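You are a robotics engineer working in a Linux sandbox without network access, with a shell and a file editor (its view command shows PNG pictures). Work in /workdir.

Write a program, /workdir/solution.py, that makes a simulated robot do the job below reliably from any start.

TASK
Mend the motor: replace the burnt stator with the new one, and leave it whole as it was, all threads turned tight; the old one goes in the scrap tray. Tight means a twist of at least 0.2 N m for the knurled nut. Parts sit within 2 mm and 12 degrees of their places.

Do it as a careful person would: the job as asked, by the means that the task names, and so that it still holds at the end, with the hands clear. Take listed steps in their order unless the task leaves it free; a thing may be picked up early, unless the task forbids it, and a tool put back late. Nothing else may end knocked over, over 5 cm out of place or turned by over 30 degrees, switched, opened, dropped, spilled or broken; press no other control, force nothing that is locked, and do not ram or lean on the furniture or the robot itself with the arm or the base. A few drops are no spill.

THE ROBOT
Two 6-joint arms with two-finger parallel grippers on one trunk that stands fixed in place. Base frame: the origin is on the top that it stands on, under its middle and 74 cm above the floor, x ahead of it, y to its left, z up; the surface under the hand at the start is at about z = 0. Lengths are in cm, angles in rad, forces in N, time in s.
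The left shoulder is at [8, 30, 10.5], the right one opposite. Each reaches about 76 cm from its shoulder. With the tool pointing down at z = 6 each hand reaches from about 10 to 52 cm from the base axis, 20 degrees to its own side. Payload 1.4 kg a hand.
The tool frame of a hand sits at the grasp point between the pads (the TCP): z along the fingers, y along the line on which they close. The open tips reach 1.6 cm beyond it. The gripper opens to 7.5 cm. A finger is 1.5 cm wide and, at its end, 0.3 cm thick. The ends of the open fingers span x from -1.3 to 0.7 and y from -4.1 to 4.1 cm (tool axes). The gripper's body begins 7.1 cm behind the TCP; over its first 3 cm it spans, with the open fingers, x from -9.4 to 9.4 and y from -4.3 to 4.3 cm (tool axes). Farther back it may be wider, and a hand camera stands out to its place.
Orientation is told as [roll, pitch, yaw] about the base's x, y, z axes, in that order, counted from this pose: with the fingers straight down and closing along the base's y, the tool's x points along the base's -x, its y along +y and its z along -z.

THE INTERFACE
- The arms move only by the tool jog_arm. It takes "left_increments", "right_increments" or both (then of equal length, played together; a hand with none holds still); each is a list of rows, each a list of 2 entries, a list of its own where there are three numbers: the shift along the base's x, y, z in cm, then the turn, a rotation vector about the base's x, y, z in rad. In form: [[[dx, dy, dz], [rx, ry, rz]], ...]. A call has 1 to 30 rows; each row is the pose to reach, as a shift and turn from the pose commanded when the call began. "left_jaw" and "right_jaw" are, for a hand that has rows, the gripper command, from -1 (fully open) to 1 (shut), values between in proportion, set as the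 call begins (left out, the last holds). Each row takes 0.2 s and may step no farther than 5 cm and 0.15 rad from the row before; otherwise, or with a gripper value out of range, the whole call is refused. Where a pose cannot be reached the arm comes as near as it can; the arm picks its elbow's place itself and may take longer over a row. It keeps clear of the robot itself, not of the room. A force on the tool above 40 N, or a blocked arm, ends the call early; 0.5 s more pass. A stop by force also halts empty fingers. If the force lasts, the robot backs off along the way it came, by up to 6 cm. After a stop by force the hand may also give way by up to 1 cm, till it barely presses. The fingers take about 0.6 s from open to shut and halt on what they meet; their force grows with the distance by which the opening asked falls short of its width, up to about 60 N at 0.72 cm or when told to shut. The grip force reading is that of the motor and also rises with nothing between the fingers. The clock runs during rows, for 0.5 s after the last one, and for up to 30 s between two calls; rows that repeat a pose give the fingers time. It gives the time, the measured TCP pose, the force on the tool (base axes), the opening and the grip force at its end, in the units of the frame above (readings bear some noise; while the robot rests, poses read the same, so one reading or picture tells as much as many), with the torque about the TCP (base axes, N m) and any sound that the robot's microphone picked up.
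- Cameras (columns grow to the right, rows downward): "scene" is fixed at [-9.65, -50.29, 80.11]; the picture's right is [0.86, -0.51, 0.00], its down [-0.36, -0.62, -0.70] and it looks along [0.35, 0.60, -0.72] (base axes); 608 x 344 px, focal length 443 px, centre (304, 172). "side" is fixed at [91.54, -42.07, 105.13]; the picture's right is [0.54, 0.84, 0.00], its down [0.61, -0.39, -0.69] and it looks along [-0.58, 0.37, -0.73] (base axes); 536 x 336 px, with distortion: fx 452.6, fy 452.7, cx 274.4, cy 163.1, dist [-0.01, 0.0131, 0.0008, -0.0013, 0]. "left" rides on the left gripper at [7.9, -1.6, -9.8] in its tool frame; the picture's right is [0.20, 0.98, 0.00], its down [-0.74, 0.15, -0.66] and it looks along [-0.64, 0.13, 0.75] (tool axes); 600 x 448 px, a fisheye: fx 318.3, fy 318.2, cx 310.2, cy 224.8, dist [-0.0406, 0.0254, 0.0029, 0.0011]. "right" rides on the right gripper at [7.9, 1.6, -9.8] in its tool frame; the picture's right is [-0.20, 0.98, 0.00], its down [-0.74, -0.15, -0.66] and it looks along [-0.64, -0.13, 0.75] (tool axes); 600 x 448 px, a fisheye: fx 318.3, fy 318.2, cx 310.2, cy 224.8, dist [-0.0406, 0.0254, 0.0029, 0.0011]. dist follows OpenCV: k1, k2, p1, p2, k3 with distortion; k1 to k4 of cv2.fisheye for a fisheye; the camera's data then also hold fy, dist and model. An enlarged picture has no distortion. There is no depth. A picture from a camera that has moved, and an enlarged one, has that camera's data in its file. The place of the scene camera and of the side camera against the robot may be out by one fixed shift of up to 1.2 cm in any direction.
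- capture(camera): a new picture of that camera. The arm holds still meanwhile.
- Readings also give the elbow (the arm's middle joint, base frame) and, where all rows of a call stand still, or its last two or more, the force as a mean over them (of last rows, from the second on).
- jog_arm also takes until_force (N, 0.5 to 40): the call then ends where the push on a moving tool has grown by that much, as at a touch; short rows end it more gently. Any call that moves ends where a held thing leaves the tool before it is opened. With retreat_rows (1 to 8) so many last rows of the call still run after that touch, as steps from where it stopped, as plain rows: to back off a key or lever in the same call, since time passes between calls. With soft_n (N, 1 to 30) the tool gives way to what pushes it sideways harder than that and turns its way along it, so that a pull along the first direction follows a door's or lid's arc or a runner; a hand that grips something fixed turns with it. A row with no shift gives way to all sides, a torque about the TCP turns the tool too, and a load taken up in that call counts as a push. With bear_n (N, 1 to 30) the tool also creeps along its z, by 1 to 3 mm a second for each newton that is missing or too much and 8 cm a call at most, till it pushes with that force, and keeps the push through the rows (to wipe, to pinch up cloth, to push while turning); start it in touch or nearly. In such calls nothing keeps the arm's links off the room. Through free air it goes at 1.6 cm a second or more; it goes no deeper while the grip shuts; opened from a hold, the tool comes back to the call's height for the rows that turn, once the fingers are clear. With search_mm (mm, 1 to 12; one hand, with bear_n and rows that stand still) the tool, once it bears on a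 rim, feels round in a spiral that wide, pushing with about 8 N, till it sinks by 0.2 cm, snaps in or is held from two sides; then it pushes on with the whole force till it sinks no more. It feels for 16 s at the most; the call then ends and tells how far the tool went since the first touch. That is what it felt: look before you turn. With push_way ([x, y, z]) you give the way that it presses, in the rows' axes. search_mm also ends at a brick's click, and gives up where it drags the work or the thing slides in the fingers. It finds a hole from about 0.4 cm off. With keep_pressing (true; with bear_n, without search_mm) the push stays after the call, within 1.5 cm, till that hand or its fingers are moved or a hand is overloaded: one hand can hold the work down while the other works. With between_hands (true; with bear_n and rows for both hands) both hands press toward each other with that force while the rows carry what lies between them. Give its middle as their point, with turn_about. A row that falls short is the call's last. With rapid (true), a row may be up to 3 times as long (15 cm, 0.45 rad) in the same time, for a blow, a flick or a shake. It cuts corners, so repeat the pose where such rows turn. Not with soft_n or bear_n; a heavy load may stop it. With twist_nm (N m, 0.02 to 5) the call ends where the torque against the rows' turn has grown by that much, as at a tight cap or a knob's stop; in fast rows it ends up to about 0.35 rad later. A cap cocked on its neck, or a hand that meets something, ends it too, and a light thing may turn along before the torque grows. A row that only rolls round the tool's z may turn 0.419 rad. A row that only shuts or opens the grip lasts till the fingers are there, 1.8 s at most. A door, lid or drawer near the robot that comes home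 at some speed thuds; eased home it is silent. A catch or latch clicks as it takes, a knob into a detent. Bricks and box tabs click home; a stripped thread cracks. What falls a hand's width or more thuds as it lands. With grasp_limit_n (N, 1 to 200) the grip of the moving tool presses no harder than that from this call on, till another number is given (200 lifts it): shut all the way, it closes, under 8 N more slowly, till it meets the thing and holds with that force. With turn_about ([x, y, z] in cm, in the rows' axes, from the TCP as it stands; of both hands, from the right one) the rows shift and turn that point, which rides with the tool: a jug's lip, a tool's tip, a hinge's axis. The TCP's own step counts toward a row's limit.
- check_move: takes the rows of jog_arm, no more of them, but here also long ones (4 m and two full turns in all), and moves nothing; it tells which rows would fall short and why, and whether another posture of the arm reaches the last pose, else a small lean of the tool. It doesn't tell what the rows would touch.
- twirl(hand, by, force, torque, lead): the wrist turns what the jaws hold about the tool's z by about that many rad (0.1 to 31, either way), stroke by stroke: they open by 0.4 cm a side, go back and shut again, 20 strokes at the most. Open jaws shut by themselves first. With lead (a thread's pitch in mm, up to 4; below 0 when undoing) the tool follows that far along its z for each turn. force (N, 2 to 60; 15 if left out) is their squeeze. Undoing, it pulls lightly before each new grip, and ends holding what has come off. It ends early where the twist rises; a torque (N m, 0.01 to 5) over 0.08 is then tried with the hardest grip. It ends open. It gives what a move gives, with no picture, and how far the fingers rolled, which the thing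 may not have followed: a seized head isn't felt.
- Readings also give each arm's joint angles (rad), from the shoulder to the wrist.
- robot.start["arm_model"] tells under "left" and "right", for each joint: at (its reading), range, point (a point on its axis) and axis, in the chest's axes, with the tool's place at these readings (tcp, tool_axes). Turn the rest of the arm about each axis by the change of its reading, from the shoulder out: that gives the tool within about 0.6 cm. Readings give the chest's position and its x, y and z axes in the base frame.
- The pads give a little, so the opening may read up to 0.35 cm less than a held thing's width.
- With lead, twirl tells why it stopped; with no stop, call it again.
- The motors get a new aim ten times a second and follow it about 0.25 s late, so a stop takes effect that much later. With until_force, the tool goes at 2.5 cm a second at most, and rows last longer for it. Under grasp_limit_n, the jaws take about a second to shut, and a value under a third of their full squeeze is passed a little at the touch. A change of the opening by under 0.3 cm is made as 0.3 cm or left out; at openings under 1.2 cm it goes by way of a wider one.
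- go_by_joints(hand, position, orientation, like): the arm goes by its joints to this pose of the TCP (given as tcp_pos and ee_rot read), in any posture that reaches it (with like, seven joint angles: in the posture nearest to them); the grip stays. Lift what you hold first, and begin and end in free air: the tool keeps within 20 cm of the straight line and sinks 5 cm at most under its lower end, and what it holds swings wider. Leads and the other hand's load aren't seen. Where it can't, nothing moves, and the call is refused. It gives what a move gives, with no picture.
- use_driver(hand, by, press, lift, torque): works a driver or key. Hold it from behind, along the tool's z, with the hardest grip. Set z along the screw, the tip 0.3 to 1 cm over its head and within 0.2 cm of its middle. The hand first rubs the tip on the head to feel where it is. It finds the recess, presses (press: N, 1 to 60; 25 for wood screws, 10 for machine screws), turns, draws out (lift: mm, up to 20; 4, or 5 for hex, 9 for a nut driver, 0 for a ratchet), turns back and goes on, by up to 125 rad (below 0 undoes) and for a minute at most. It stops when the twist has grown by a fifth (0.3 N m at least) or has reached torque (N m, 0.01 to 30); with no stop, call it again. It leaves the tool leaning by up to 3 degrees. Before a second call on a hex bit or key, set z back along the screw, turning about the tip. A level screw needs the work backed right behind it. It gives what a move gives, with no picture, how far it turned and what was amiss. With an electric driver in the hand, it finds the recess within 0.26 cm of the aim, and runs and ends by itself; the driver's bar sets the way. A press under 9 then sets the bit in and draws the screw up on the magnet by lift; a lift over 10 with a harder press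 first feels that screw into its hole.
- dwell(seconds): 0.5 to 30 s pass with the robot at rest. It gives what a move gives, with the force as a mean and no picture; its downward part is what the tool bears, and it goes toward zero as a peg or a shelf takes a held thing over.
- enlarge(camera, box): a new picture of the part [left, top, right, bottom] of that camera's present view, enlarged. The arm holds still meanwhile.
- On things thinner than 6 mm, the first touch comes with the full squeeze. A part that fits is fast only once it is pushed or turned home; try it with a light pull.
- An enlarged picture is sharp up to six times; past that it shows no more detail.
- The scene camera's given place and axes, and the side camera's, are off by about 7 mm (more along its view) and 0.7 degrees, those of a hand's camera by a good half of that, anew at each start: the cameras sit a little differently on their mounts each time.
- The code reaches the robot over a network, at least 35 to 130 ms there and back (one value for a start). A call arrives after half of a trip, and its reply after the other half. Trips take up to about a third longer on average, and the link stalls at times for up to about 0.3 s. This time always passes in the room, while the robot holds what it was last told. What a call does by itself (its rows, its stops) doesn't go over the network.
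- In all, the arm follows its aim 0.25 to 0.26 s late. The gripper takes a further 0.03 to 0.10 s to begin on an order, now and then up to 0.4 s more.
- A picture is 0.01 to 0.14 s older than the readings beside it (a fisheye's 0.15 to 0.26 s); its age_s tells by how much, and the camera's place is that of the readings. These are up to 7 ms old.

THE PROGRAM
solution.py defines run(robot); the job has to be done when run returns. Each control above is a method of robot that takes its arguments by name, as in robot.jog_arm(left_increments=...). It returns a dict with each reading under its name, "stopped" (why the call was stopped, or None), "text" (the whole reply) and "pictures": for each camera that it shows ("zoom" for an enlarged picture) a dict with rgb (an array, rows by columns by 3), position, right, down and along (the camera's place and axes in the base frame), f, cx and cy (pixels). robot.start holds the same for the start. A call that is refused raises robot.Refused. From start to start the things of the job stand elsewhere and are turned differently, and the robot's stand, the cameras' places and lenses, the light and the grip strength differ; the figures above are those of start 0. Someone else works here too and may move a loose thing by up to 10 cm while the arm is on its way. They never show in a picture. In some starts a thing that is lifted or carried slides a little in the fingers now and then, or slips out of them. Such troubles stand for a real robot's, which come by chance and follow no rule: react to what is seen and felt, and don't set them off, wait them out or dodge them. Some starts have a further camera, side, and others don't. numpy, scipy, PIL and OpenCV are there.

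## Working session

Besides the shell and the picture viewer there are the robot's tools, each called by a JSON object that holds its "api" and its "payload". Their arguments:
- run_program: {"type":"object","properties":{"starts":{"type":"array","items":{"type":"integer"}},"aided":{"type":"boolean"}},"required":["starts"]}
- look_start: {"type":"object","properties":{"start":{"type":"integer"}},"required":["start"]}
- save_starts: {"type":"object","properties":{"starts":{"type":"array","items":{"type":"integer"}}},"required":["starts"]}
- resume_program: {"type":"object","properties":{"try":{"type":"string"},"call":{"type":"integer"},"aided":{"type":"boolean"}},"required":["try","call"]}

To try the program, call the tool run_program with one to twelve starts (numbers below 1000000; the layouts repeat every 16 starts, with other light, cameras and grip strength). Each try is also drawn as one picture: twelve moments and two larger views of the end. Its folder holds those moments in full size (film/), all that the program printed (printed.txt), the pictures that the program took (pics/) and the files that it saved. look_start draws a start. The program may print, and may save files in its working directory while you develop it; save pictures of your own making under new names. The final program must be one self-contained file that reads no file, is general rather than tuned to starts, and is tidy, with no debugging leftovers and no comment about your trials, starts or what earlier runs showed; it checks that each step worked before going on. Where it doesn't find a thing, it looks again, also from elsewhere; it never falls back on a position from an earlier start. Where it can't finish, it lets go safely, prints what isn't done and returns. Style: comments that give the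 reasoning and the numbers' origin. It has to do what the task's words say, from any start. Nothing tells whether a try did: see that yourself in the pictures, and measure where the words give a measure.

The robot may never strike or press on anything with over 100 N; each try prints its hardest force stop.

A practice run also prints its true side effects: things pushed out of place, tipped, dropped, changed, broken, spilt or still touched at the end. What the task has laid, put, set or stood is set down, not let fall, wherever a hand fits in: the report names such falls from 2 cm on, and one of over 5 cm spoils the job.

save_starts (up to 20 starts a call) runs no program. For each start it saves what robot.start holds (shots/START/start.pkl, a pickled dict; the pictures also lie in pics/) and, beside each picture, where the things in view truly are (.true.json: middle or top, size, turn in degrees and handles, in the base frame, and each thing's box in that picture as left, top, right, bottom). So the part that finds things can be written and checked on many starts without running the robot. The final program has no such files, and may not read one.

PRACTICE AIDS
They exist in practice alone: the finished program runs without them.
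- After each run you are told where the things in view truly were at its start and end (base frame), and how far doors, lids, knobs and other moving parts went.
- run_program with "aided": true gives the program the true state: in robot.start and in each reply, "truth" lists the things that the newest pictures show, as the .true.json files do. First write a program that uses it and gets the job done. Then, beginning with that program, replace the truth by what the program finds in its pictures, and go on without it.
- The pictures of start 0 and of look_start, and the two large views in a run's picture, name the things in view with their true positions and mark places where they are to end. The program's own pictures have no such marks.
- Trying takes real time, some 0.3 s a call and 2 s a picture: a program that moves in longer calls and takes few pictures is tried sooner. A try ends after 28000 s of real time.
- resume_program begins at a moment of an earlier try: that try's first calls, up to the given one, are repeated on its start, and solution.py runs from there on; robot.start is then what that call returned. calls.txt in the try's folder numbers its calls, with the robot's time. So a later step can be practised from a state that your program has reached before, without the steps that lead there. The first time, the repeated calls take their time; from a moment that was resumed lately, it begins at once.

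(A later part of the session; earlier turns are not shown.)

```bash
cd /workdir; ls; ls dev dev/src runs; wc -l dev/src/*; cat dev/build.py; cat dev/dbg2.py
```

```text
__pycache__
base0.py
dev
kin.py
mont.py
pics
runs
shots
solution.py
start0
t1.py
vw.py
dev:
an1.py
an2.py
an3.py
an4.py
an5.py
an6.py
an7.py
b0.sh
ba1.py
ba2.py
ba3.py
ba4.py
ba5.py
ba6.py
build.py
core.py
dbg.py
dbg2.py
err.pkl
exp.py
exp0.py
exp_disassembly.py
lib.py
plate0.py
src
t2.py
vw.py

dev/src:
10_geom.py
20_view.py
25_models.py
27_bench.py
30_hand.py
40_look.py
50_handle.py
60_job.py

runs:
002_start12
003_start0
004_start0
005_start0
005_start2
005_start5
005_start9
006_start0
006_start13
006_start26
006_start7
007_start2
008_start2
009_start2
010_start100
010_start101
010_start102
010_start103
010_start104
010_start106
010_start107
010_start108
010_start110
010_start111
010_start112
010_start115
   79 dev/src/10_geom.py
  208 dev/src/20_view.py
  141 dev/src/25_models.py
  163 dev/src/27_bench.py
  185 dev/src/30_hand.py
  223 dev/src/40_look.py
  179 dev/src/50_handle.py
  299 dev/src/60_job.py
 1477 total
"""build.py dev [run_dir left] | final"""
import sys,glob,re,base64,py_compile
src=''.join(open(f).read() for f in sorted(glob.glob('/workdir/dev/src/*.py')))
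if sys.argv[1]=='final':
    src=''.join(l for l in src.splitlines(True) if not l.rstrip().endswith('#D'))
else:
    src+=open('/workdir/dev/dbg2.py').read()
    if len(sys.argv)>2:
        import zlib,pickle
        blob=open(f'/workdir/runs/{sys.argv[2]}/state{sys.argv[3]}.pk','rb').read()
        src+=f'\nRESUME=({int(sys.argv[3])},{base64.b85encode(blob)!r})\n'
        src=src.replace("        self.take(robot.start)\n","        robot.start.setdefault('pictures',{})\n        self.take(robot.start)\n")
        print('resume at call',pickle.loads(zlib.decompress(blob))['calls'])
open('/workdir/solution.py','w').write(src);py_compile.compile('/workdir/solution.py',doraise=True);print(len(src.splitlines()),'lines')


import pickle as _pk, time as _time, os as _os
np.set_printoptions(suppress=True,linewidth=200,precision=2)
_S={'truth':[],'calls':0,'clock':0,'pic':0}
def note(*a):
    with open('log.txt','a') as f: print(f"[{_S['calls']} {_S['clock']:.0f}s]",*[f'{x:.2f}' if isinstance(x,float) else x for x in a],file=f)
def truth(part):
    name=getattr(part,'name',part)
    for t in _S['truth']:
        if name in t['name'] and 'centre' in t: return f"| true {t['centre'][:2]} z{t['centre'][2]-getattr(part,'height',0)/2:.2f} y{t['yaw']} t{t['tilt']}"
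    return ''
def jog_note(h,rows,o):
    r=h.reply;s=h.side;P=h.pose
    extra=[(k,v) for k,v in r.items() if not k.startswith(('left_','right_','chest')) and k not in('clock','stopped','text','pictures','truth')]
    note('      jog',s[0],len(rows),np.array(rows[-1][:3]),'tips',P(UP*FINGER),'yaw',round(np.degrees(P.yaw)),'lag',h.lag,'F',r[s+'_force'],'T',r[s+'_wrist_torque'],'o',r[s+'_opening'],r['stopped'] or '',extra or '')
class Spy:
    def __init__(self,robot): self.robot=robot;self.start=robot.start;self.Refused=robot.Refused
    def __getattr__(self,name):
        def call(**k):
            r=getattr(self.robot,name)(**k);_S['calls']+=1;_S['clock']=r.get('clock',_S['clock'])
            if r.get('pictures'): _S['truth']=r.get('truth',[])
            return r
        return call
def _state(job):
    H=[{k:(v if k!='part' else v and v.name) for k,v in vars(h).items() if k in('mount','told','error','lag','hold','part','points','axes','at','limits','home','base')} for h in job.hands]
    b=job.bench;pose=lambda P:P and (P.R,P.p)
    for h in H:
        for k in('mount','told','hold','home'): h[k]=pose(h[k])
    return dict(H=H,busy=job.busy and job.busy.side,parts=[(pose(p.place),pose(p.home)) for p in b.parts],motor=pose(b.motor),tray=pose(b.tray),calls=_S['calls'],
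        maps={k:getattr(b,k).astype(np.float16 if k in('free','from_leaflet') else bool) for k in('bare','white','free','from_leaflet')},lens=_S.get('lens'))
def dev_save(job,left):
    import zlib
    open(f'state{left}.pk','wb').write(zlib.compress(_pk.dumps(_state(job))));note('SAVED',left)
RESUME=None
def dev_steps(job,steps):
    if not RESUME: return steps
    import zlib,base64
    left,blob=RESUME;s=_pk.loads(zlib.decompress(base64.b85decode(blob)));pose=lambda t:t and Pose(*t);b=job.bench
    for h,d in zip(job.hands,s['H']):
        for k,v in d.items(): setattr(h,k,pose(v) if k in('mount','told','hold','home') else v)
    job.busy={'left':job.left,'right':job.right}.get(s['busy']);b.motor,b.tray=pose(s['motor']),pose(s['tray'])
    for p,(a,c) in zip(b.parts,s['parts']): p.place,p.home=pose(a),pose(c)
    for k,v in s['maps'].items(): setattr(b,k,v.astype(np.float32) if v.dtype!=bool else v)
    _S['calls']=s['calls']
    return steps[len(steps)-left:]
```

```bash
cd /workdir; cat dev/src/10_geom.py dev/src/20_view.py
```

```text
from collections import namedtuple
from functools import lru_cache

import cv2
import numpy as np
from scipy.spatial.transform import Rotation

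UP = np.array([0.0, 0.0, 1.0])
DOWN = np.diag([-1.0, 1.0, -1.0])  # the tool's axes at roll = pitch = yaw = 0


def rot(v):
    return Rotation.from_rotvec(np.asarray(v, float)).as_matrix()


def rotvec(R):
    return Rotation.from_matrix(R).as_rotvec()


def spin(angle):
    c, s = np.cos(angle), np.sin(angle)
    return np.array([[c, -s, 0], [s, c, 0], [0, 0, 1.0]])


def unit(v):
    return v / np.maximum(np.linalg.norm(v, axis=-1, keepdims=True), 1e-12)


def wrap(angle):
    return (angle + np.pi) % (2 * np.pi) - np.pi


def heading(v):
    return np.arctan2(v[1], v[0])


def apart(a, b):
    """Distance on the table."""
    return np.linalg.norm(np.asarray(a)[..., :2] - np.asarray(b)[..., :2], axis=-1)


class Pose:
    """A rigid motion; calling it maps points."""

    def __init__(self, R=None, p=(0, 0, 0)):
        self.R = np.eye(3) if R is None else np.array(R, float)
        self.p = np.array(p, float)

    def __matmul__(self, other):
        return Pose(self.R @ other.R, self.R @ other.p + self.p)

    def __call__(self, X):
        return np.asarray(X, float) @ self.R.T + self.p

    @property
    def inv(self):
        return Pose(self.R.T, -self.R.T @ self.p)

    @property
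    def yaw(self):
        return wrap(heading(self.R[:, 1]) - np.pi / 2)

    @property
    def lean(self):
        return np.arccos(np.clip(self.R[2, 2], -1, 1))

    def upright(self):
        return Pose(spin(self.yaw), self.p)

    def raised(self, dz):
        return Pose(self.R, self.p + UP * dz)

    def moved(self, d):
        """Shifted by d[:3] and turned about its own origin by d[3:]."""
        return Pose(rot(d[3:]) @ self.R, self.p + d[:3])

    def to(self, other):
        """The d for which self.moved(d) is the other pose."""
        return np.r_[other.p - self.p, rotvec(other.R @ self.R.T)]


CHANNELS = {"light": (1 / 3, 1 / 3, 1 / 3), "b": (0, 0, 1), "blue": (0, -1, 1), "red": (1, -1, 0)}


def tint(rgb):
    """Red and blue against green, as shares of the brightness."""
    return (rgb[..., [0, 2]] - rgb[..., 1:2]) / (rgb.mean(-1, keepdims=True) + 10)


class View:
    """A picture with its lens and the camera's pose in the base frame."""

    def __init__(self, pic):
        self.rgb = cv2.GaussianBlur(np.asarray(pic["rgb"], np.float32), (0, 0), 0.7)
        self.h, self.w = self.rgb.shape[:2]
        axes = np.column_stack([pic["right"], pic["down"], pic["along"]])
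        self.pose = Pose(Rotation.from_matrix(axes).as_matrix(), pic["position"])
        self.f = np.array([pic["f"], pic.get("fy", pic["f"])], float)
        self.c = np.array([pic["cx"], pic["cy"]], float) - 0.5
        # The radial distortion of a fixed camera is under a pixel; only a fisheye's matters.
        self.k = np.array(pic["dist"], float) if pic.get("model") == "fisheye" else None
        self.mixes = {"rgb": self.rgb}
        self.clear = self.rgb.copy()  # the same with the robot's own fingers blacked out

    def channel(self, name):
        if name not in self.mixes:
            self.mixes[name] = self.rgb @ np.array(CHANNELS[name], np.float32)
        return self.mixes[name]

    def stretch(self, angle):
        k, a = self.k, angle * angle
        return 1 + a * (k[0] + a * (k[1] + a * (k[2] + a * k[3])))

    def pix(self, X):
        """Pixels of points given in the camera's frame."""
        if self.k is None:
            return X[..., :2] / np.maximum(X[..., 2:], 1e-3) * self.f + self.c
        r = np.maximum(np.hypot(X[..., 0], X[..., 1]), 1e-9)
        angle = np.arctan2(r, X[..., 2])
        return X[..., :2] * (angle * self.stretch(angle) / r)[..., None] * self.f + self.c

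    def rays(self, uv):
        """Unit rays of pixels, in the camera's frame."""
        xy = (np.asarray(uv, float) - self.c) / self.f
        if self.k is None:
            return unit(np.concatenate([xy, np.ones_like(xy[..., :1])], -1))
        angle = r = np.maximum(np.linalg.norm(xy, axis=-1), 1e-9)
        for _ in range(8):
            angle = r / self.stretch(angle)
        return np.concatenate([xy * (np.sin(angle) / r)[..., None], np.cos(angle)[..., None]], -1)

    def inside(self, uv, margin=3):
        return ((uv > margin) & (uv < np.array([self.w, self.h]) - 1 - margin)).all(-1)

    def colours(self, X):
        """Colours at a table of points given in the camera's frame; black outside the picture."""
        uv = self.pix(X)
        return sample(self.clear, uv) * (self.inside(uv) & (X[..., 2] > 0))[..., None]

    def black_out(self, X):
        cv2.fillConvexPoly(self.clear, cv2.convexHull(self.pix(X).astype(np.int32)), (0, 0, 0))


def sample(image, uv):
    uv = uv.astype(np.float32)
    return cv2.remap(image, uv[..., 0], uv[..., 1], cv2.INTER_LINEAR, borderMode=cv2.BORDER_REPLICATE)


class Edge:
    """Points X with tangents D on a thing's outline. Seen from the camera the tangents run
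    anticlockwise round it; sign tells whether the channel rises (+1) or falls (-1) outward."""

    def __init__(self, curve, channel="rgb", sign=0):
        self.X, self.D = curve
        self.channel, self.sign = channel, sign

    def without(self, mask):
        return Edge((self.X[~mask], self.D[~mask]), self.channel, self.sign)

    def project(self, view, T):
        uv = view.pix(T(self.X))
        t = unit(view.pix(T(self.X + 0.01 * self.D)) - uv)
        return uv, np.c_[-t[:, 1], t[:, 0]]


def arc(r, z, n=48, mid=0.0, half=np.pi, centre=(0, 0)):
    a = mid + half * (2 * (np.arange(n) + 0.5) / n - 1)
    return (np.c_[centre[0] + r * np.cos(a), centre[1] + r * np.sin(a), np.full(n, float(z))],
            np.c_[-np.sin(a), np.cos(a), np.zeros(n)])


def line(a, b, n=16):
    a, b = np.array(a, float), np.array(b, float)
    return a + ((np.arange(n) + 0.5) / n)[:, None] * (b - a), np.tile(unit(b - a), (n, 1))


def behind(X, eye, r, z0, z1):
    """Which points an upright cylinder on the z axis hides from the eye."""
    d = eye - X
    dz = np.where(np.abs(d[:, 2]) < 1e-6, 1e-6, d[:, 2])
    ta, tb = (z0 - X[:, 2]) / dz, (z1 - X[:, 2]) / dz
    lo, hi = np.maximum(np.minimum(ta, tb), 0), np.minimum(np.maximum(ta, tb), 1)
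    t = np.clip(-(X[:, :2] * d[:, :2]).sum(1) / np.maximum((d[:, :2] ** 2).sum(1), 1e-9), lo, hi)
    return (hi > lo) & (np.linalg.norm(X[:, :2] + t[:, None] * d[:, :2], axis=1) < r)


def snap(view, edge, uv, normal, reach):
    """Offset along each normal to the best step in the edge's channel, and that step's height."""
    s = np.arange(-reach - 1, reach + 1.01, 0.5)
    profile = sample(view.channel(edge.channel), uv[:, None] + s[None, :, None] * normal[:, None])
    d = profile[:, 2:] - profile[:, :-2]
    d = np.linalg.norm(d, axis=2) / np.sqrt(3) if d.ndim == 3 else d * edge.sign if edge.sign else np.abs(d)
    s = s[1:-1]
    peak = (d[:, 1:-1] >= d[:, :-2]) & (d[:, 1:-1] > d[:, 2:])
    score = np.where(peak, d[:, 1:-1], 0) * np.exp(-0.5 * (s[1:-1] / reach) ** 2)
    rows, i = np.arange(len(uv)), score.argmax(1) + 1
    a, b, c = d[rows, i - 1], d[rows, i], d[rows, i + 1]
    return s[i] + np.clip(0.25 * (a - c) / np.minimum(a - 2 * b + c, -1e-9), -0.5, 0.5), score.max(1)


def slopes(view, channel, signed, blur):
    """Gradient directions, weighted 0..1 by strength; as doubled angles where the sign is open."""
    key = (channel, signed, blur)
    if key not in view.mixes:
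        image = view.channel(channel)
        image = cv2.GaussianBlur(image, (0, 0), blur if signed else 1.0)
        gx, gy = cv2.Sobel(image, -1, 1, 0, scale=1 / 8), cv2.Sobel(image, -1, 0, 1, scale=1 / 8)
        if signed:
            field = np.dstack([gx, gy]) / (np.hypot(gx, gy) + 3 / blur)[..., None]
        else:
            tensor = [np.atleast_3d(m).mean(2) for m in (gx * gx - gy * gy, 2 * gx * gy, gx * gx + gy * gy)]
            tensor = cv2.GaussianBlur(np.dstack(tensor), (0, 0), blur)
            field = tensor[..., :2] / (tensor[..., 2:] + 4 / blur)
        view.mixes[key] = field.astype(np.float32)
    return view.mixes[key]


def slide(view, edges, T, span, blur):
    """Slide a projected outline over the picture by up to span pixels. Gives the best match
    (0..1) and the pose swung about the camera so that it lies there."""
    steps = np.arange(-(span // blur), span // blur + 1) * blur
    total, count = np.zeros((len(steps), len(steps)), np.float32), 0
    edges = [e for e in edges if len(e.X)]
    for edge in edges:
        uv, n = edge.project(view, T)
        field = slopes(view, edge.channel, bool(edge.sign), blur)
        n = n * edge.sign if edge.sign else np.c_[n[:, 0] ** 2 - n[:, 1] ** 2, 2 * n[:, 0] * n[:, 1]]
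        for (u, v), way in zip(np.rint(uv).astype(int), n.astype(np.float32)):
            cols, rows = u + steps, v + steps
            ci, ri = np.flatnonzero((cols >= 0) & (cols < view.w)), np.flatnonzero((rows >= 0) & (rows < view.h))
            if len(ci) and len(ri):
                patch = field[rows[ri[0]]:rows[ri[-1]] + 1:blur, cols[ci[0]]:cols[ci[-1]] + 1:blur]
                total[ri[0]:ri[-1] + 1, ci[0]:ci[-1] + 1] += patch @ way
        count += len(uv)
    row, col = np.unravel_index(total.argmax(), total.shape)
    middle = np.mean([view.pix(T(e.X)).mean(0) for e in edges], axis=0)
    a, b = view.rays(middle), view.rays(middle + [steps[col], steps[row]])
    return total.max() / count, Pose(rot(np.cross(a, b))) @ T


def fit(view, outline, T, prior, reaches):
    """Refine a thing's pose T in the camera's frame until its outline lies on the picture's edges.
    outline(eye) gives the visible edges and prior(T) the departures from what is known otherwise,
    in standard deviations. Gives the pose and the share of the outline's points that agree."""
    for reach in reaches:
        edges = [e for e in outline(T.inv.p) if len(e.X)]
        X = np.vstack([e.X for e in edges])
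        goal, normal, valid = [], [], []
        for edge in edges:
            uv, n = edge.project(view, T)
            offset, height = snap(view, edge, uv, n, reach)
            goal.append(uv + offset[:, None] * n)
            normal.append(n)
            valid.append(view.inside(uv) & (height > 2.5))
        goal, normal, valid = np.vstack(goal), np.vstack(normal), np.concatenate(valid)

        def misses(P):
            # Neighbouring points err alike, so each counts as if it were good to 1.2 pixels only.
            return np.r_[((view.pix(P(X)) - goal) * normal).sum(1) / 1.2, prior(P)]

        for _ in range(4):
            r = misses(T)
            J = np.column_stack([(misses(T.moved(d)) - r) / 1e-4 for d in 1e-4 * np.eye(6)])
            w = np.ones(len(r))
            w[:len(X)] = valid / (1 + (r[:len(X)] / (0.2 * reach)) ** 2)
            T = T.moved(np.linalg.solve(J.T @ (w[:, None] * J) + 1e-3 * np.eye(6), -J.T @ (w * r)))
    return T, np.mean(valid & (np.abs(misses(T)[:len(X)]) < 0.9))


def match(view, outline, guesses, spread, sigma, scales=(1.0,)):
    """Find a thing that lies within spread (cm) of a guess across the view, and at one of these
    multiples of its distance. sigma is the doubt of its place, its lean and its turn about z."""
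    span = int(spread * view.f[0] / np.linalg.norm(guesses[0].p)) + 2
    blur = int(np.clip(span / 25, 1, 6))
    ranked = []
    for guess in guesses:
        for scale in scales:
            T = Pose(guess.R, guess.p * scale)
            ranked.append(slide(view, outline(T.inv.p), T, span, blur) + (guess,))
    found = []
    for _, T, guess in sorted(ranked, key=lambda r: -r[0])[:4]:
        def prior(P):
            turn = rotvec(guess.R.T @ P.R)
            return np.r_[(P.p - guess.p) / sigma[0], turn[:2] / sigma[1], turn[2] / sigma[2]]

        found.append(fit(view, outline, T, prior, (2 * blur + 3, blur + 3, 3, 2, 2)))
    return max(found, key=lambda r: r[1])
```

```bash
cd /workdir; cat dev/src/25_models.py dev/src/27_bench.py
```

```text
# ---- What the things look like. All sizes (cm) were measured on enlarged pictures. ----

TIP = 10.0  # height of the shaft's tip
PLATE = np.array([5.5, 6.5, 1.2])  # half length, half width and height of the motor's plate
TRAY = np.array([6.5, 5.5, 2.2])  # the same of the scrap tray, whose floor is 0.4 thick
FINGER = 1.6  # the fingertips lie this far beyond the TCP


def plate_outline(eye):
    """The blue plate's four screws and those sides whose silhouette is their chamfer."""
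    edges = [Edge(arc(0.425, 1.3, 12, centre=(4.6 * i, 5.6 * j)), "b", 1) for i in (-1, 1) for j in (-1, 1)]
    for k in range(4):
        n, half = spin(k * np.pi / 2)[:, 0], PLATE[k % 2]
        along = np.cross(UP, n) * (PLATE[1 - k % 2] - 0.5)
        out, z = max([(half - 0.15, 1.2), (half, 1.05), (half, 0.15)],
                     key=lambda corner: (corner[0] - eye @ n) / (eye[2] - corner[1]))
        if z > 1:
            edges.append(Edge(line(n * out - along + UP * z, n * out + along + UP * z, 24), "blue", -1))
    return [e.without(behind(e.X, eye, 3.0, 1.2, 8.4) | behind(e.X, eye, 1.5, 1.2, 10.6)) for e in edges]


def motor_outline(eye):
    """The whole motor: the plate, the nut's far rim and the inner rim of the bell's top."""
    near = heading(eye)
    return plate_outline(eye) + [Edge(arc(1.36, 10.5, 16, near + np.pi, 1.4)),
                                 Edge(arc(2.18, 8.3, 16, near, 1.2), "light", 1)]


def finger_outline(opening, eye):
    """Outer edge and rounded end of both fingers, in the tool's frame."""
    edges = []
    for s in (-1, 1):
        a, b = (0.60, s * (opening / 2 + 0.562), 0.07), (0.585, s * (opening / 2 + 0.367), 1.22)
        edges.append(Edge(line(b, a) if s < 0 else line(a, b), "light", 1))
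        centre = np.array([0.50, s * (opening / 2 + 0.176), 1.445])
        ray = unit(centre - eye)
        side = unit(np.array([0, 1.0, 0]) - ray * ray[1])
        tip = np.cross(side, ray)
        tip *= np.sign(tip[2])
        t = s * np.linspace(-0.2, 0.9, 8)[:, None]
        edges.append(Edge((centre + 0.16 * (np.cos(t) * tip + np.sin(t) * side), np.sin(t) * tip - np.cos(t) * side),
                          "light", 1))
    return edges


def finger_points(opening, side):
    """Points round one finger, in the tool's frame: a wedge that hangs from a long bar."""
    backs = {0: -0.7, 1.2: -1.8, 2.5: -2.9, 4: -4.2, 5.5: -5.5, 6.5: -9.4, 8.5: -9.4}  # by height over the tip
    return np.array([(x, side * (opening / 2 + y), FINGER - h) for h, back in backs.items()
                     for x in np.linspace(0.8, back, 4) for y in (0, min(0.4 + 0.3 * h, 2.6))])


@lru_cache(None)
def hand_points(opening):
    """Points round both fingers and the gripper's body."""
    body = [(x, y, z) for x in np.linspace(-9.4, 9.4, 9) for y in np.linspace(-4.3, 4.3, 5) for z in (-7.1, -10.1)]
    return np.vstack([finger_points(opening, -1), finger_points(opening, 1), body])


class Part:
    """A round part. Its frame lies in the middle of its underside, z along the hole."""

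    def __init__(self, name, radius, height, seat, grip, arcs, face, colour, gates=(TIP,)):
        self.name, self.radius, self.height = name, radius, height
        self.seat = seat  # height of its underside in the whole motor
        self.grip = grip  # height of the fingertips over its underside
        self.arcs = arcs  # edges: radius, height, middle (0 = towards the eye) and half span
        self.face = face  # inner and outer radius of its plainest ring, seen from above
        self.colour = colour  # a radius on its top, and a test for the tint there
        self.gates = gates  # heights of its underside at which a hole has to find a peg
        self.place = None  # where it was last seen or left
        self.home = None  # where it belongs

    def outline(self, eye):
        near = heading(eye)
        return [Edge(arc(r, z, int(8 + 8 * half), near + mid, half)) for r, z, mid, half in self.arcs]

    def coloured(self, view, T):
        radius, test = self.colour
        return test(*np.median(tint(view.colours(T(arc(radius, self.height - 0.1)[0])[None]))[0], axis=0))

    def find(self, view, guesses, spread, sigma, scales):
        """Pose in the camera's frame, and how well the outline agrees."""
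        T, agreement = match(view, self.outline, guesses, spread, sigma, scales)
        return T, agreement * self.coloured(view, T)


class Stator(Part):
    """Twelve pole shoes round a steel hub. Its x axis points to the keyway and the white dot."""

    def __init__(self, name, test):
        # The bore first passes the shaft's tip, then the tube whose top is at 6.45.
        super().__init__(name, 2.4, 2.2, 4.3, 0.45, [], (0.8, 1.17), (1.65, test), (TIP, 6.45))

    def outline(self, eye):
        return [Edge(arc(1.17, 2.2, 40), "light", -1), Edge(arc(0.8, 2.2, 30), "light", 1)]

    def keyed_outline(self, eye):
        edges = [Edge(arc(1.17, 2.2, 40), "light", -1), Edge(arc(0.8, 2.2, 30, np.pi, 2.6), "light", 1),
                 Edge(arc(0.24, 2.19, 10, heading(eye) + np.pi, 1.8, (2.045, 0)), "light", -1)]
        for R in map(spin, np.arange(12) * np.pi / 6):
            if R[:, 0] @ unit(eye * [1, 1, 0]) > 0.5:
                edges += [Edge(line(R @ [2.33, -0.4, z], R @ [2.33, 0.4, z], 6)) for z in (0.245, 1.9)]
        return edges

    def find(self, view, guesses, spread, sigma, scales):
        T, agreement = super().find(view, guesses, spread, sigma, scales)
        # The key's side is where the dot is white all over and the hub, at the keyway, is dark.
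        dot = view.colours(T(np.array([arc(2.045, 2.19, 180, np.pi, centre=c)[0] for c in arc(0.14, 0, 6)[0]])))
        keyway = view.colours(T(arc(0.93, 2.2, 180, np.pi)[0][None]))[0].mean(1)
        sign = np.sort(dot.min(2), axis=0)[:3].mean(0) - 0.5 * keyway
        first = T @ Pose(spin((sign.argmax() + 0.5) * np.pi / 90))

        def prior(P):
            return np.r_[(P.p - first.p) / 0.3, rotvec(first.R.T @ P.R) / [sigma[1], sigma[1], 0.1]]

        T, keyed = fit(view, self.keyed_outline, first, prior, (6, 4, 3, 2, 2))
        return T, min(agreement, keyed)


def ring(name, radius, height, seat, hole, chamfer, test):
    """A plain ring; its outer edges are broken by 0.05."""
    arcs = [(radius - 0.05, height, 0, 1.4), (radius - 0.05, height, np.pi, 1.3), (radius, 0.04, 0, 1.1),
            (hole + chamfer, height, 0, np.pi), (hole, height - chamfer, 0, np.pi)]
    return Part(name, radius, height, seat, 0.25, arcs, (hole + chamfer / 2, radius - 0.03), (0.85, test))


def make_parts():
    nut = ring("nut", 1.4, 1.3, 9.2, 0.44, 0.1, lambda red, blue: max(abs(red), abs(blue)) < 0.35)
    collar = ring("collar", 1.302, 0.9, 8.3, 0.426, 0.082, lambda red, blue: red > 0.6)
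    spacer = ring("spacer", 1.053, 1.0, 6.5, 0.426, 0.082, lambda red, blue: red < 0.6 and blue < 0)
    # The bell's bearing meets the tip, and its can the stator, when its rim is at about 6.6.
    bell = Part("bell", 2.9, 4.3, 4.0, 1.3,
                [(2.855, 4.3, 0, 1.4), (2.855, 4.3, np.pi, 1.2), (2.18, 4.3, 0, 1.4), (2.18, 4.3, np.pi, 1.2),
                 (2.905, 3.545, 0, 1.0), (2.905, 0.035, 0, 1.0), (1.2, 4.3, np.pi, 1.3), (0.75, 4.3, 0, np.pi)],
                (2.18, 2.87), (2.5, lambda red, blue: blue > 0.4), (TIP, 6.6))
    burnt = Stator("burnt stator", lambda red, blue: red < 0.35)
    new = Stator("new stator", lambda red, blue: red >= 0.35)
    return nut, collar, bell, spacer, burnt, new


# ---- The table from above ----

CELL = 0.2
GRID = np.stack(np.meshgrid(np.arange(0, 66, CELL), np.arange(-50, 66, CELL), [0.0], indexing="ij"), -1)[:, :, 0]


def overhead(view, z):
    """The picture as a map of the level z: what lies at that height shows in its true shape."""
    return view.colours(view.pose.inv(GRID + UP * z))


def offsets(radius):
    steps = np.arange(-int(radius / CELL), int(radius / CELL) + 1) * CELL
    return np.stack(np.meshgrid(steps, steps, indexing="ij"), -1)


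def average(image, mask):
    return cv2.filter2D(image.astype(np.float32), -1, (mask / mask.sum()).astype(np.float32))


def peaks(score, least, gap):
    """Cells that score best within gap, best first."""
    size = 2 * int(gap / CELL) + 1
    cells = np.argwhere((score > least) & (score == cv2.dilate(score, np.ones((size, size)))))
    return sorted(map(tuple, cells), key=lambda cell: -score[cell])


def rectangles(mask, half, z):
    """Scores and poses of rectangles with these half sides that are set along the inside of their
    rim and clear just outside it."""
    scores, yaws = [], np.arange(18) * np.pi / 18
    for yaw in yaws:
        out = (np.abs(offsets(np.hypot(*half) + 3) @ spin(yaw)[:2, :2]) - half).max(-1)
        inner, outer = (out < 0) & (out > -2.5), (out > 0) & (out < 2)
        kernel = inner / inner.sum() - outer / outer.sum()
        scores.append(cv2.filter2D(mask.astype(np.float32), -1, kernel.astype(np.float32)))
    best, way = np.max(scores, axis=0), np.argmax(scores, axis=0)
    return [(best[c], Pose(spin(yaws[way[c]]), GRID[c] + UP * z)) for c in peaks(best, 0.35, 6)]


def plates_in(view):
    red, blue = np.moveaxis(tint(overhead(view, PLATE[2])), -1, 0)
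    return rectangles((blue > 0.15) & (red < 0), PLATE[:2], 0)


def trays_in(view):
    red, blue = np.moveaxis(tint(overhead(view, TRAY[2] - 0.5)), -1, 0)
    return rectangles((red > 0.5) & (blue > -0.25), TRAY[:2], 0)


def parts_in(view, part, z=0.0):
    """Scores and places of rings like the part's face, for a part that stands on the level z."""
    image = overhead(view, z + part.height)
    gx, gy = cv2.Sobel(image, -1, 0, 1, scale=1 / 8), cv2.Sobel(image, -1, 1, 0, scale=1 / 8)
    strength = (gx * gx + gy * gy).mean(2) + 15
    fields = (gx * gx - gy * gy).mean(2) / strength, (2 * gx * gy).mean(2) / strength
    xy = offsets(part.radius + 0.5)
    r, angle = np.linalg.norm(xy, axis=-1), np.arctan2(xy[..., 1], xy[..., 0])
    rims = []
    for radius in part.face:
        band = np.exp(-0.5 * ((r - radius) / 0.12) ** 2)
        rims.append(sum(cv2.filter2D(field, -1, (band * way / band.sum()).astype(np.float32))
                        for field, way in zip(fields, (np.cos(2 * angle), np.sin(2 * angle)))))
    score = np.minimum(*rims)
    found = [(score[c], Pose(None, GRID[c] + UP * z)) for c in peaks(score, 0.3, 2)]
    return [(s, place) for s, place in found if part.coloured(view, view.pose.inv @ place)]


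def table_marks(view):
    """Cells that show the table's own colour, cells that show something light without it, and
    cells that show another colour. The table is what fills most of the camera's near view."""
    image = cv2.medianBlur(overhead(view, 0), 5)
    light, hue = image.mean(2), tint(image)
    near = (light > 45) & (apart(GRID, view.pose.p) < 28)
    table = np.median(hue[near], axis=0)
    share = hue @ table / (table @ table)  # 1 on the table; 0 on grey, and where it glares
    aside = np.linalg.norm(hue - share[..., None] * table, axis=-1)
    plain = (aside < 0.13) & (light > 25)
    white = plain & (share < 0.3) & (light > 1.25 * np.median(light[near]))
    return plain & (share > 0.35), white, (share < -0.8) | (aside > 0.3)


def distances(mask):
    """How far (cm) each cell is from the nearest one of the mask."""
    return cv2.distanceTransform((~mask).astype(np.uint8), cv2.DIST_L2, 5) * CELL


def lookup(chart, X):
    cell = np.clip(np.rint((X - GRID[0, 0])[..., :2] / CELL).astype(int), 0, np.array(chart.shape) - 1)
    return chart[cell[..., 0], cell[..., 1]]


class Bench:
    """What is known to stand on the table, and where it is bare."""

    def __init__(self, parts, bases):
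        self.parts, self.bases = parts, bases
        self.motor = self.tray = None
        self.bare = np.zeros(GRID.shape[:2], bool)
        self.white = self.bare.copy()

    def add(self, view):
        bare, white, _ = table_marks(view)
        self.bare |= bare
        self.white |= white
        # Specks on the table are under 1.5 cm wide.
        covered = cv2.morphologyEx((~self.bare).astype(np.uint8), cv2.MORPH_OPEN, np.ones((7, 7))) > 0
        self.free = distances(covered)
        # The leaflet is the largest white patch where no picture shows the table.
        _, labels, stats, _ = cv2.connectedComponentsWithStats((self.white & ~self.bare).astype(np.uint8))
        leaflet = np.zeros(labels.shape, np.uint8)
        if len(stats) > 1:
            patch = labels == stats[1:, cv2.CC_STAT_AREA].argmax() + 1
            cv2.fillConvexPoly(leaflet, cv2.convexHull(cv2.findNonZero(patch.astype(np.uint8))), 1)
        leaflet = (leaflet > 0) & covered
        self.from_leaflet = distances(leaflet) - distances(~leaflet)

    def on_motor(self, place):
        return apart(place.p, self.motor.p) < 0.8

    def could_stand(self, place):
        """Whether a place is on the table or the plate, off the leaflet and not another part's."""
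        on_plate = (np.abs(self.motor.inv(place.p)[:2]) < PLATE[:2]).all()
        return (on_plate == (place.p[2] > 0.6) and lookup(self.from_leaflet, place.p) > 0
                and all(apart(place.p, part.place.p) > part.radius + 0.5 for part in self.parts if part.place))

    def clearance(self, pose, opening, but=None):
        """Room (cm) between a hand and everything except one part."""
        X = pose(hand_points(round(opening, 1)))
        # Upright cylinders: the robot's pole, and its shoulders as wide as the arm keeps off them.
        posts = [((0, 0), 5, 99)] + [(base, 8, 16) for base in self.bases]
        straddling = apart(pose(UP * FINGER), self.motor.p) < 1.5
        posts += [(part.place.p, max(part.radius, 1.3), part.place.p[2] + part.height) for part in self.parts
                  if part is not but and part.place and not (straddling and self.on_motor(part.place))]
        if not straddling:
            # Flange and shaft; the shaft is taken as thick enough not to pass between the hand's points.
            posts += [(self.motor.p, 2.9, 3.9), (self.motor.p, 1.3, TIP)]
        room = [np.maximum(apart(X, p) - r, X[:, 2] - top).min() for p, r, top in posts]
        # The leaflet leans back by about 20 degrees.
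        room.append((lookup(self.from_leaflet, X) + 0.3 * X[:, 2]).min())
        for place, size in (self.motor, PLATE), (self.tray, TRAY):
            if place:
                out = (np.abs(place.inv(X)[:, :2]) - size[:2]).max(1)
                # Only the rim is in the way of a hand that reaches into the tray or onto the plate.
                room.append(np.maximum(np.maximum(out, -out - 0.3), X[:, 2] - size[2]).min())
        return min(room)

    def spots(self, part):
        """Places on a 2 cm grid with bare table for a part and the fingers round it."""
        X = GRID[::10, ::10].reshape(-1, 3)
        good = (lookup(self.free, X) > part.radius + 2.5) & (apart(X, self.motor.p) > 12)
        for other in self.parts:
            if other is not part and other.place:
                good &= apart(X, other.place.p) > part.radius + other.radius + 4
        if self.tray:
            good &= (np.abs(self.tray.inv(X)[:, :2]) - TRAY[:2]).max(1) > part.radius + 2.5
        return X[good]

    def cover(self, centre, radius):
        """Take note that something stands there."""
        self.free = np.minimum(self.free, np.maximum(apart(GRID, centre) - radius, 0))
```

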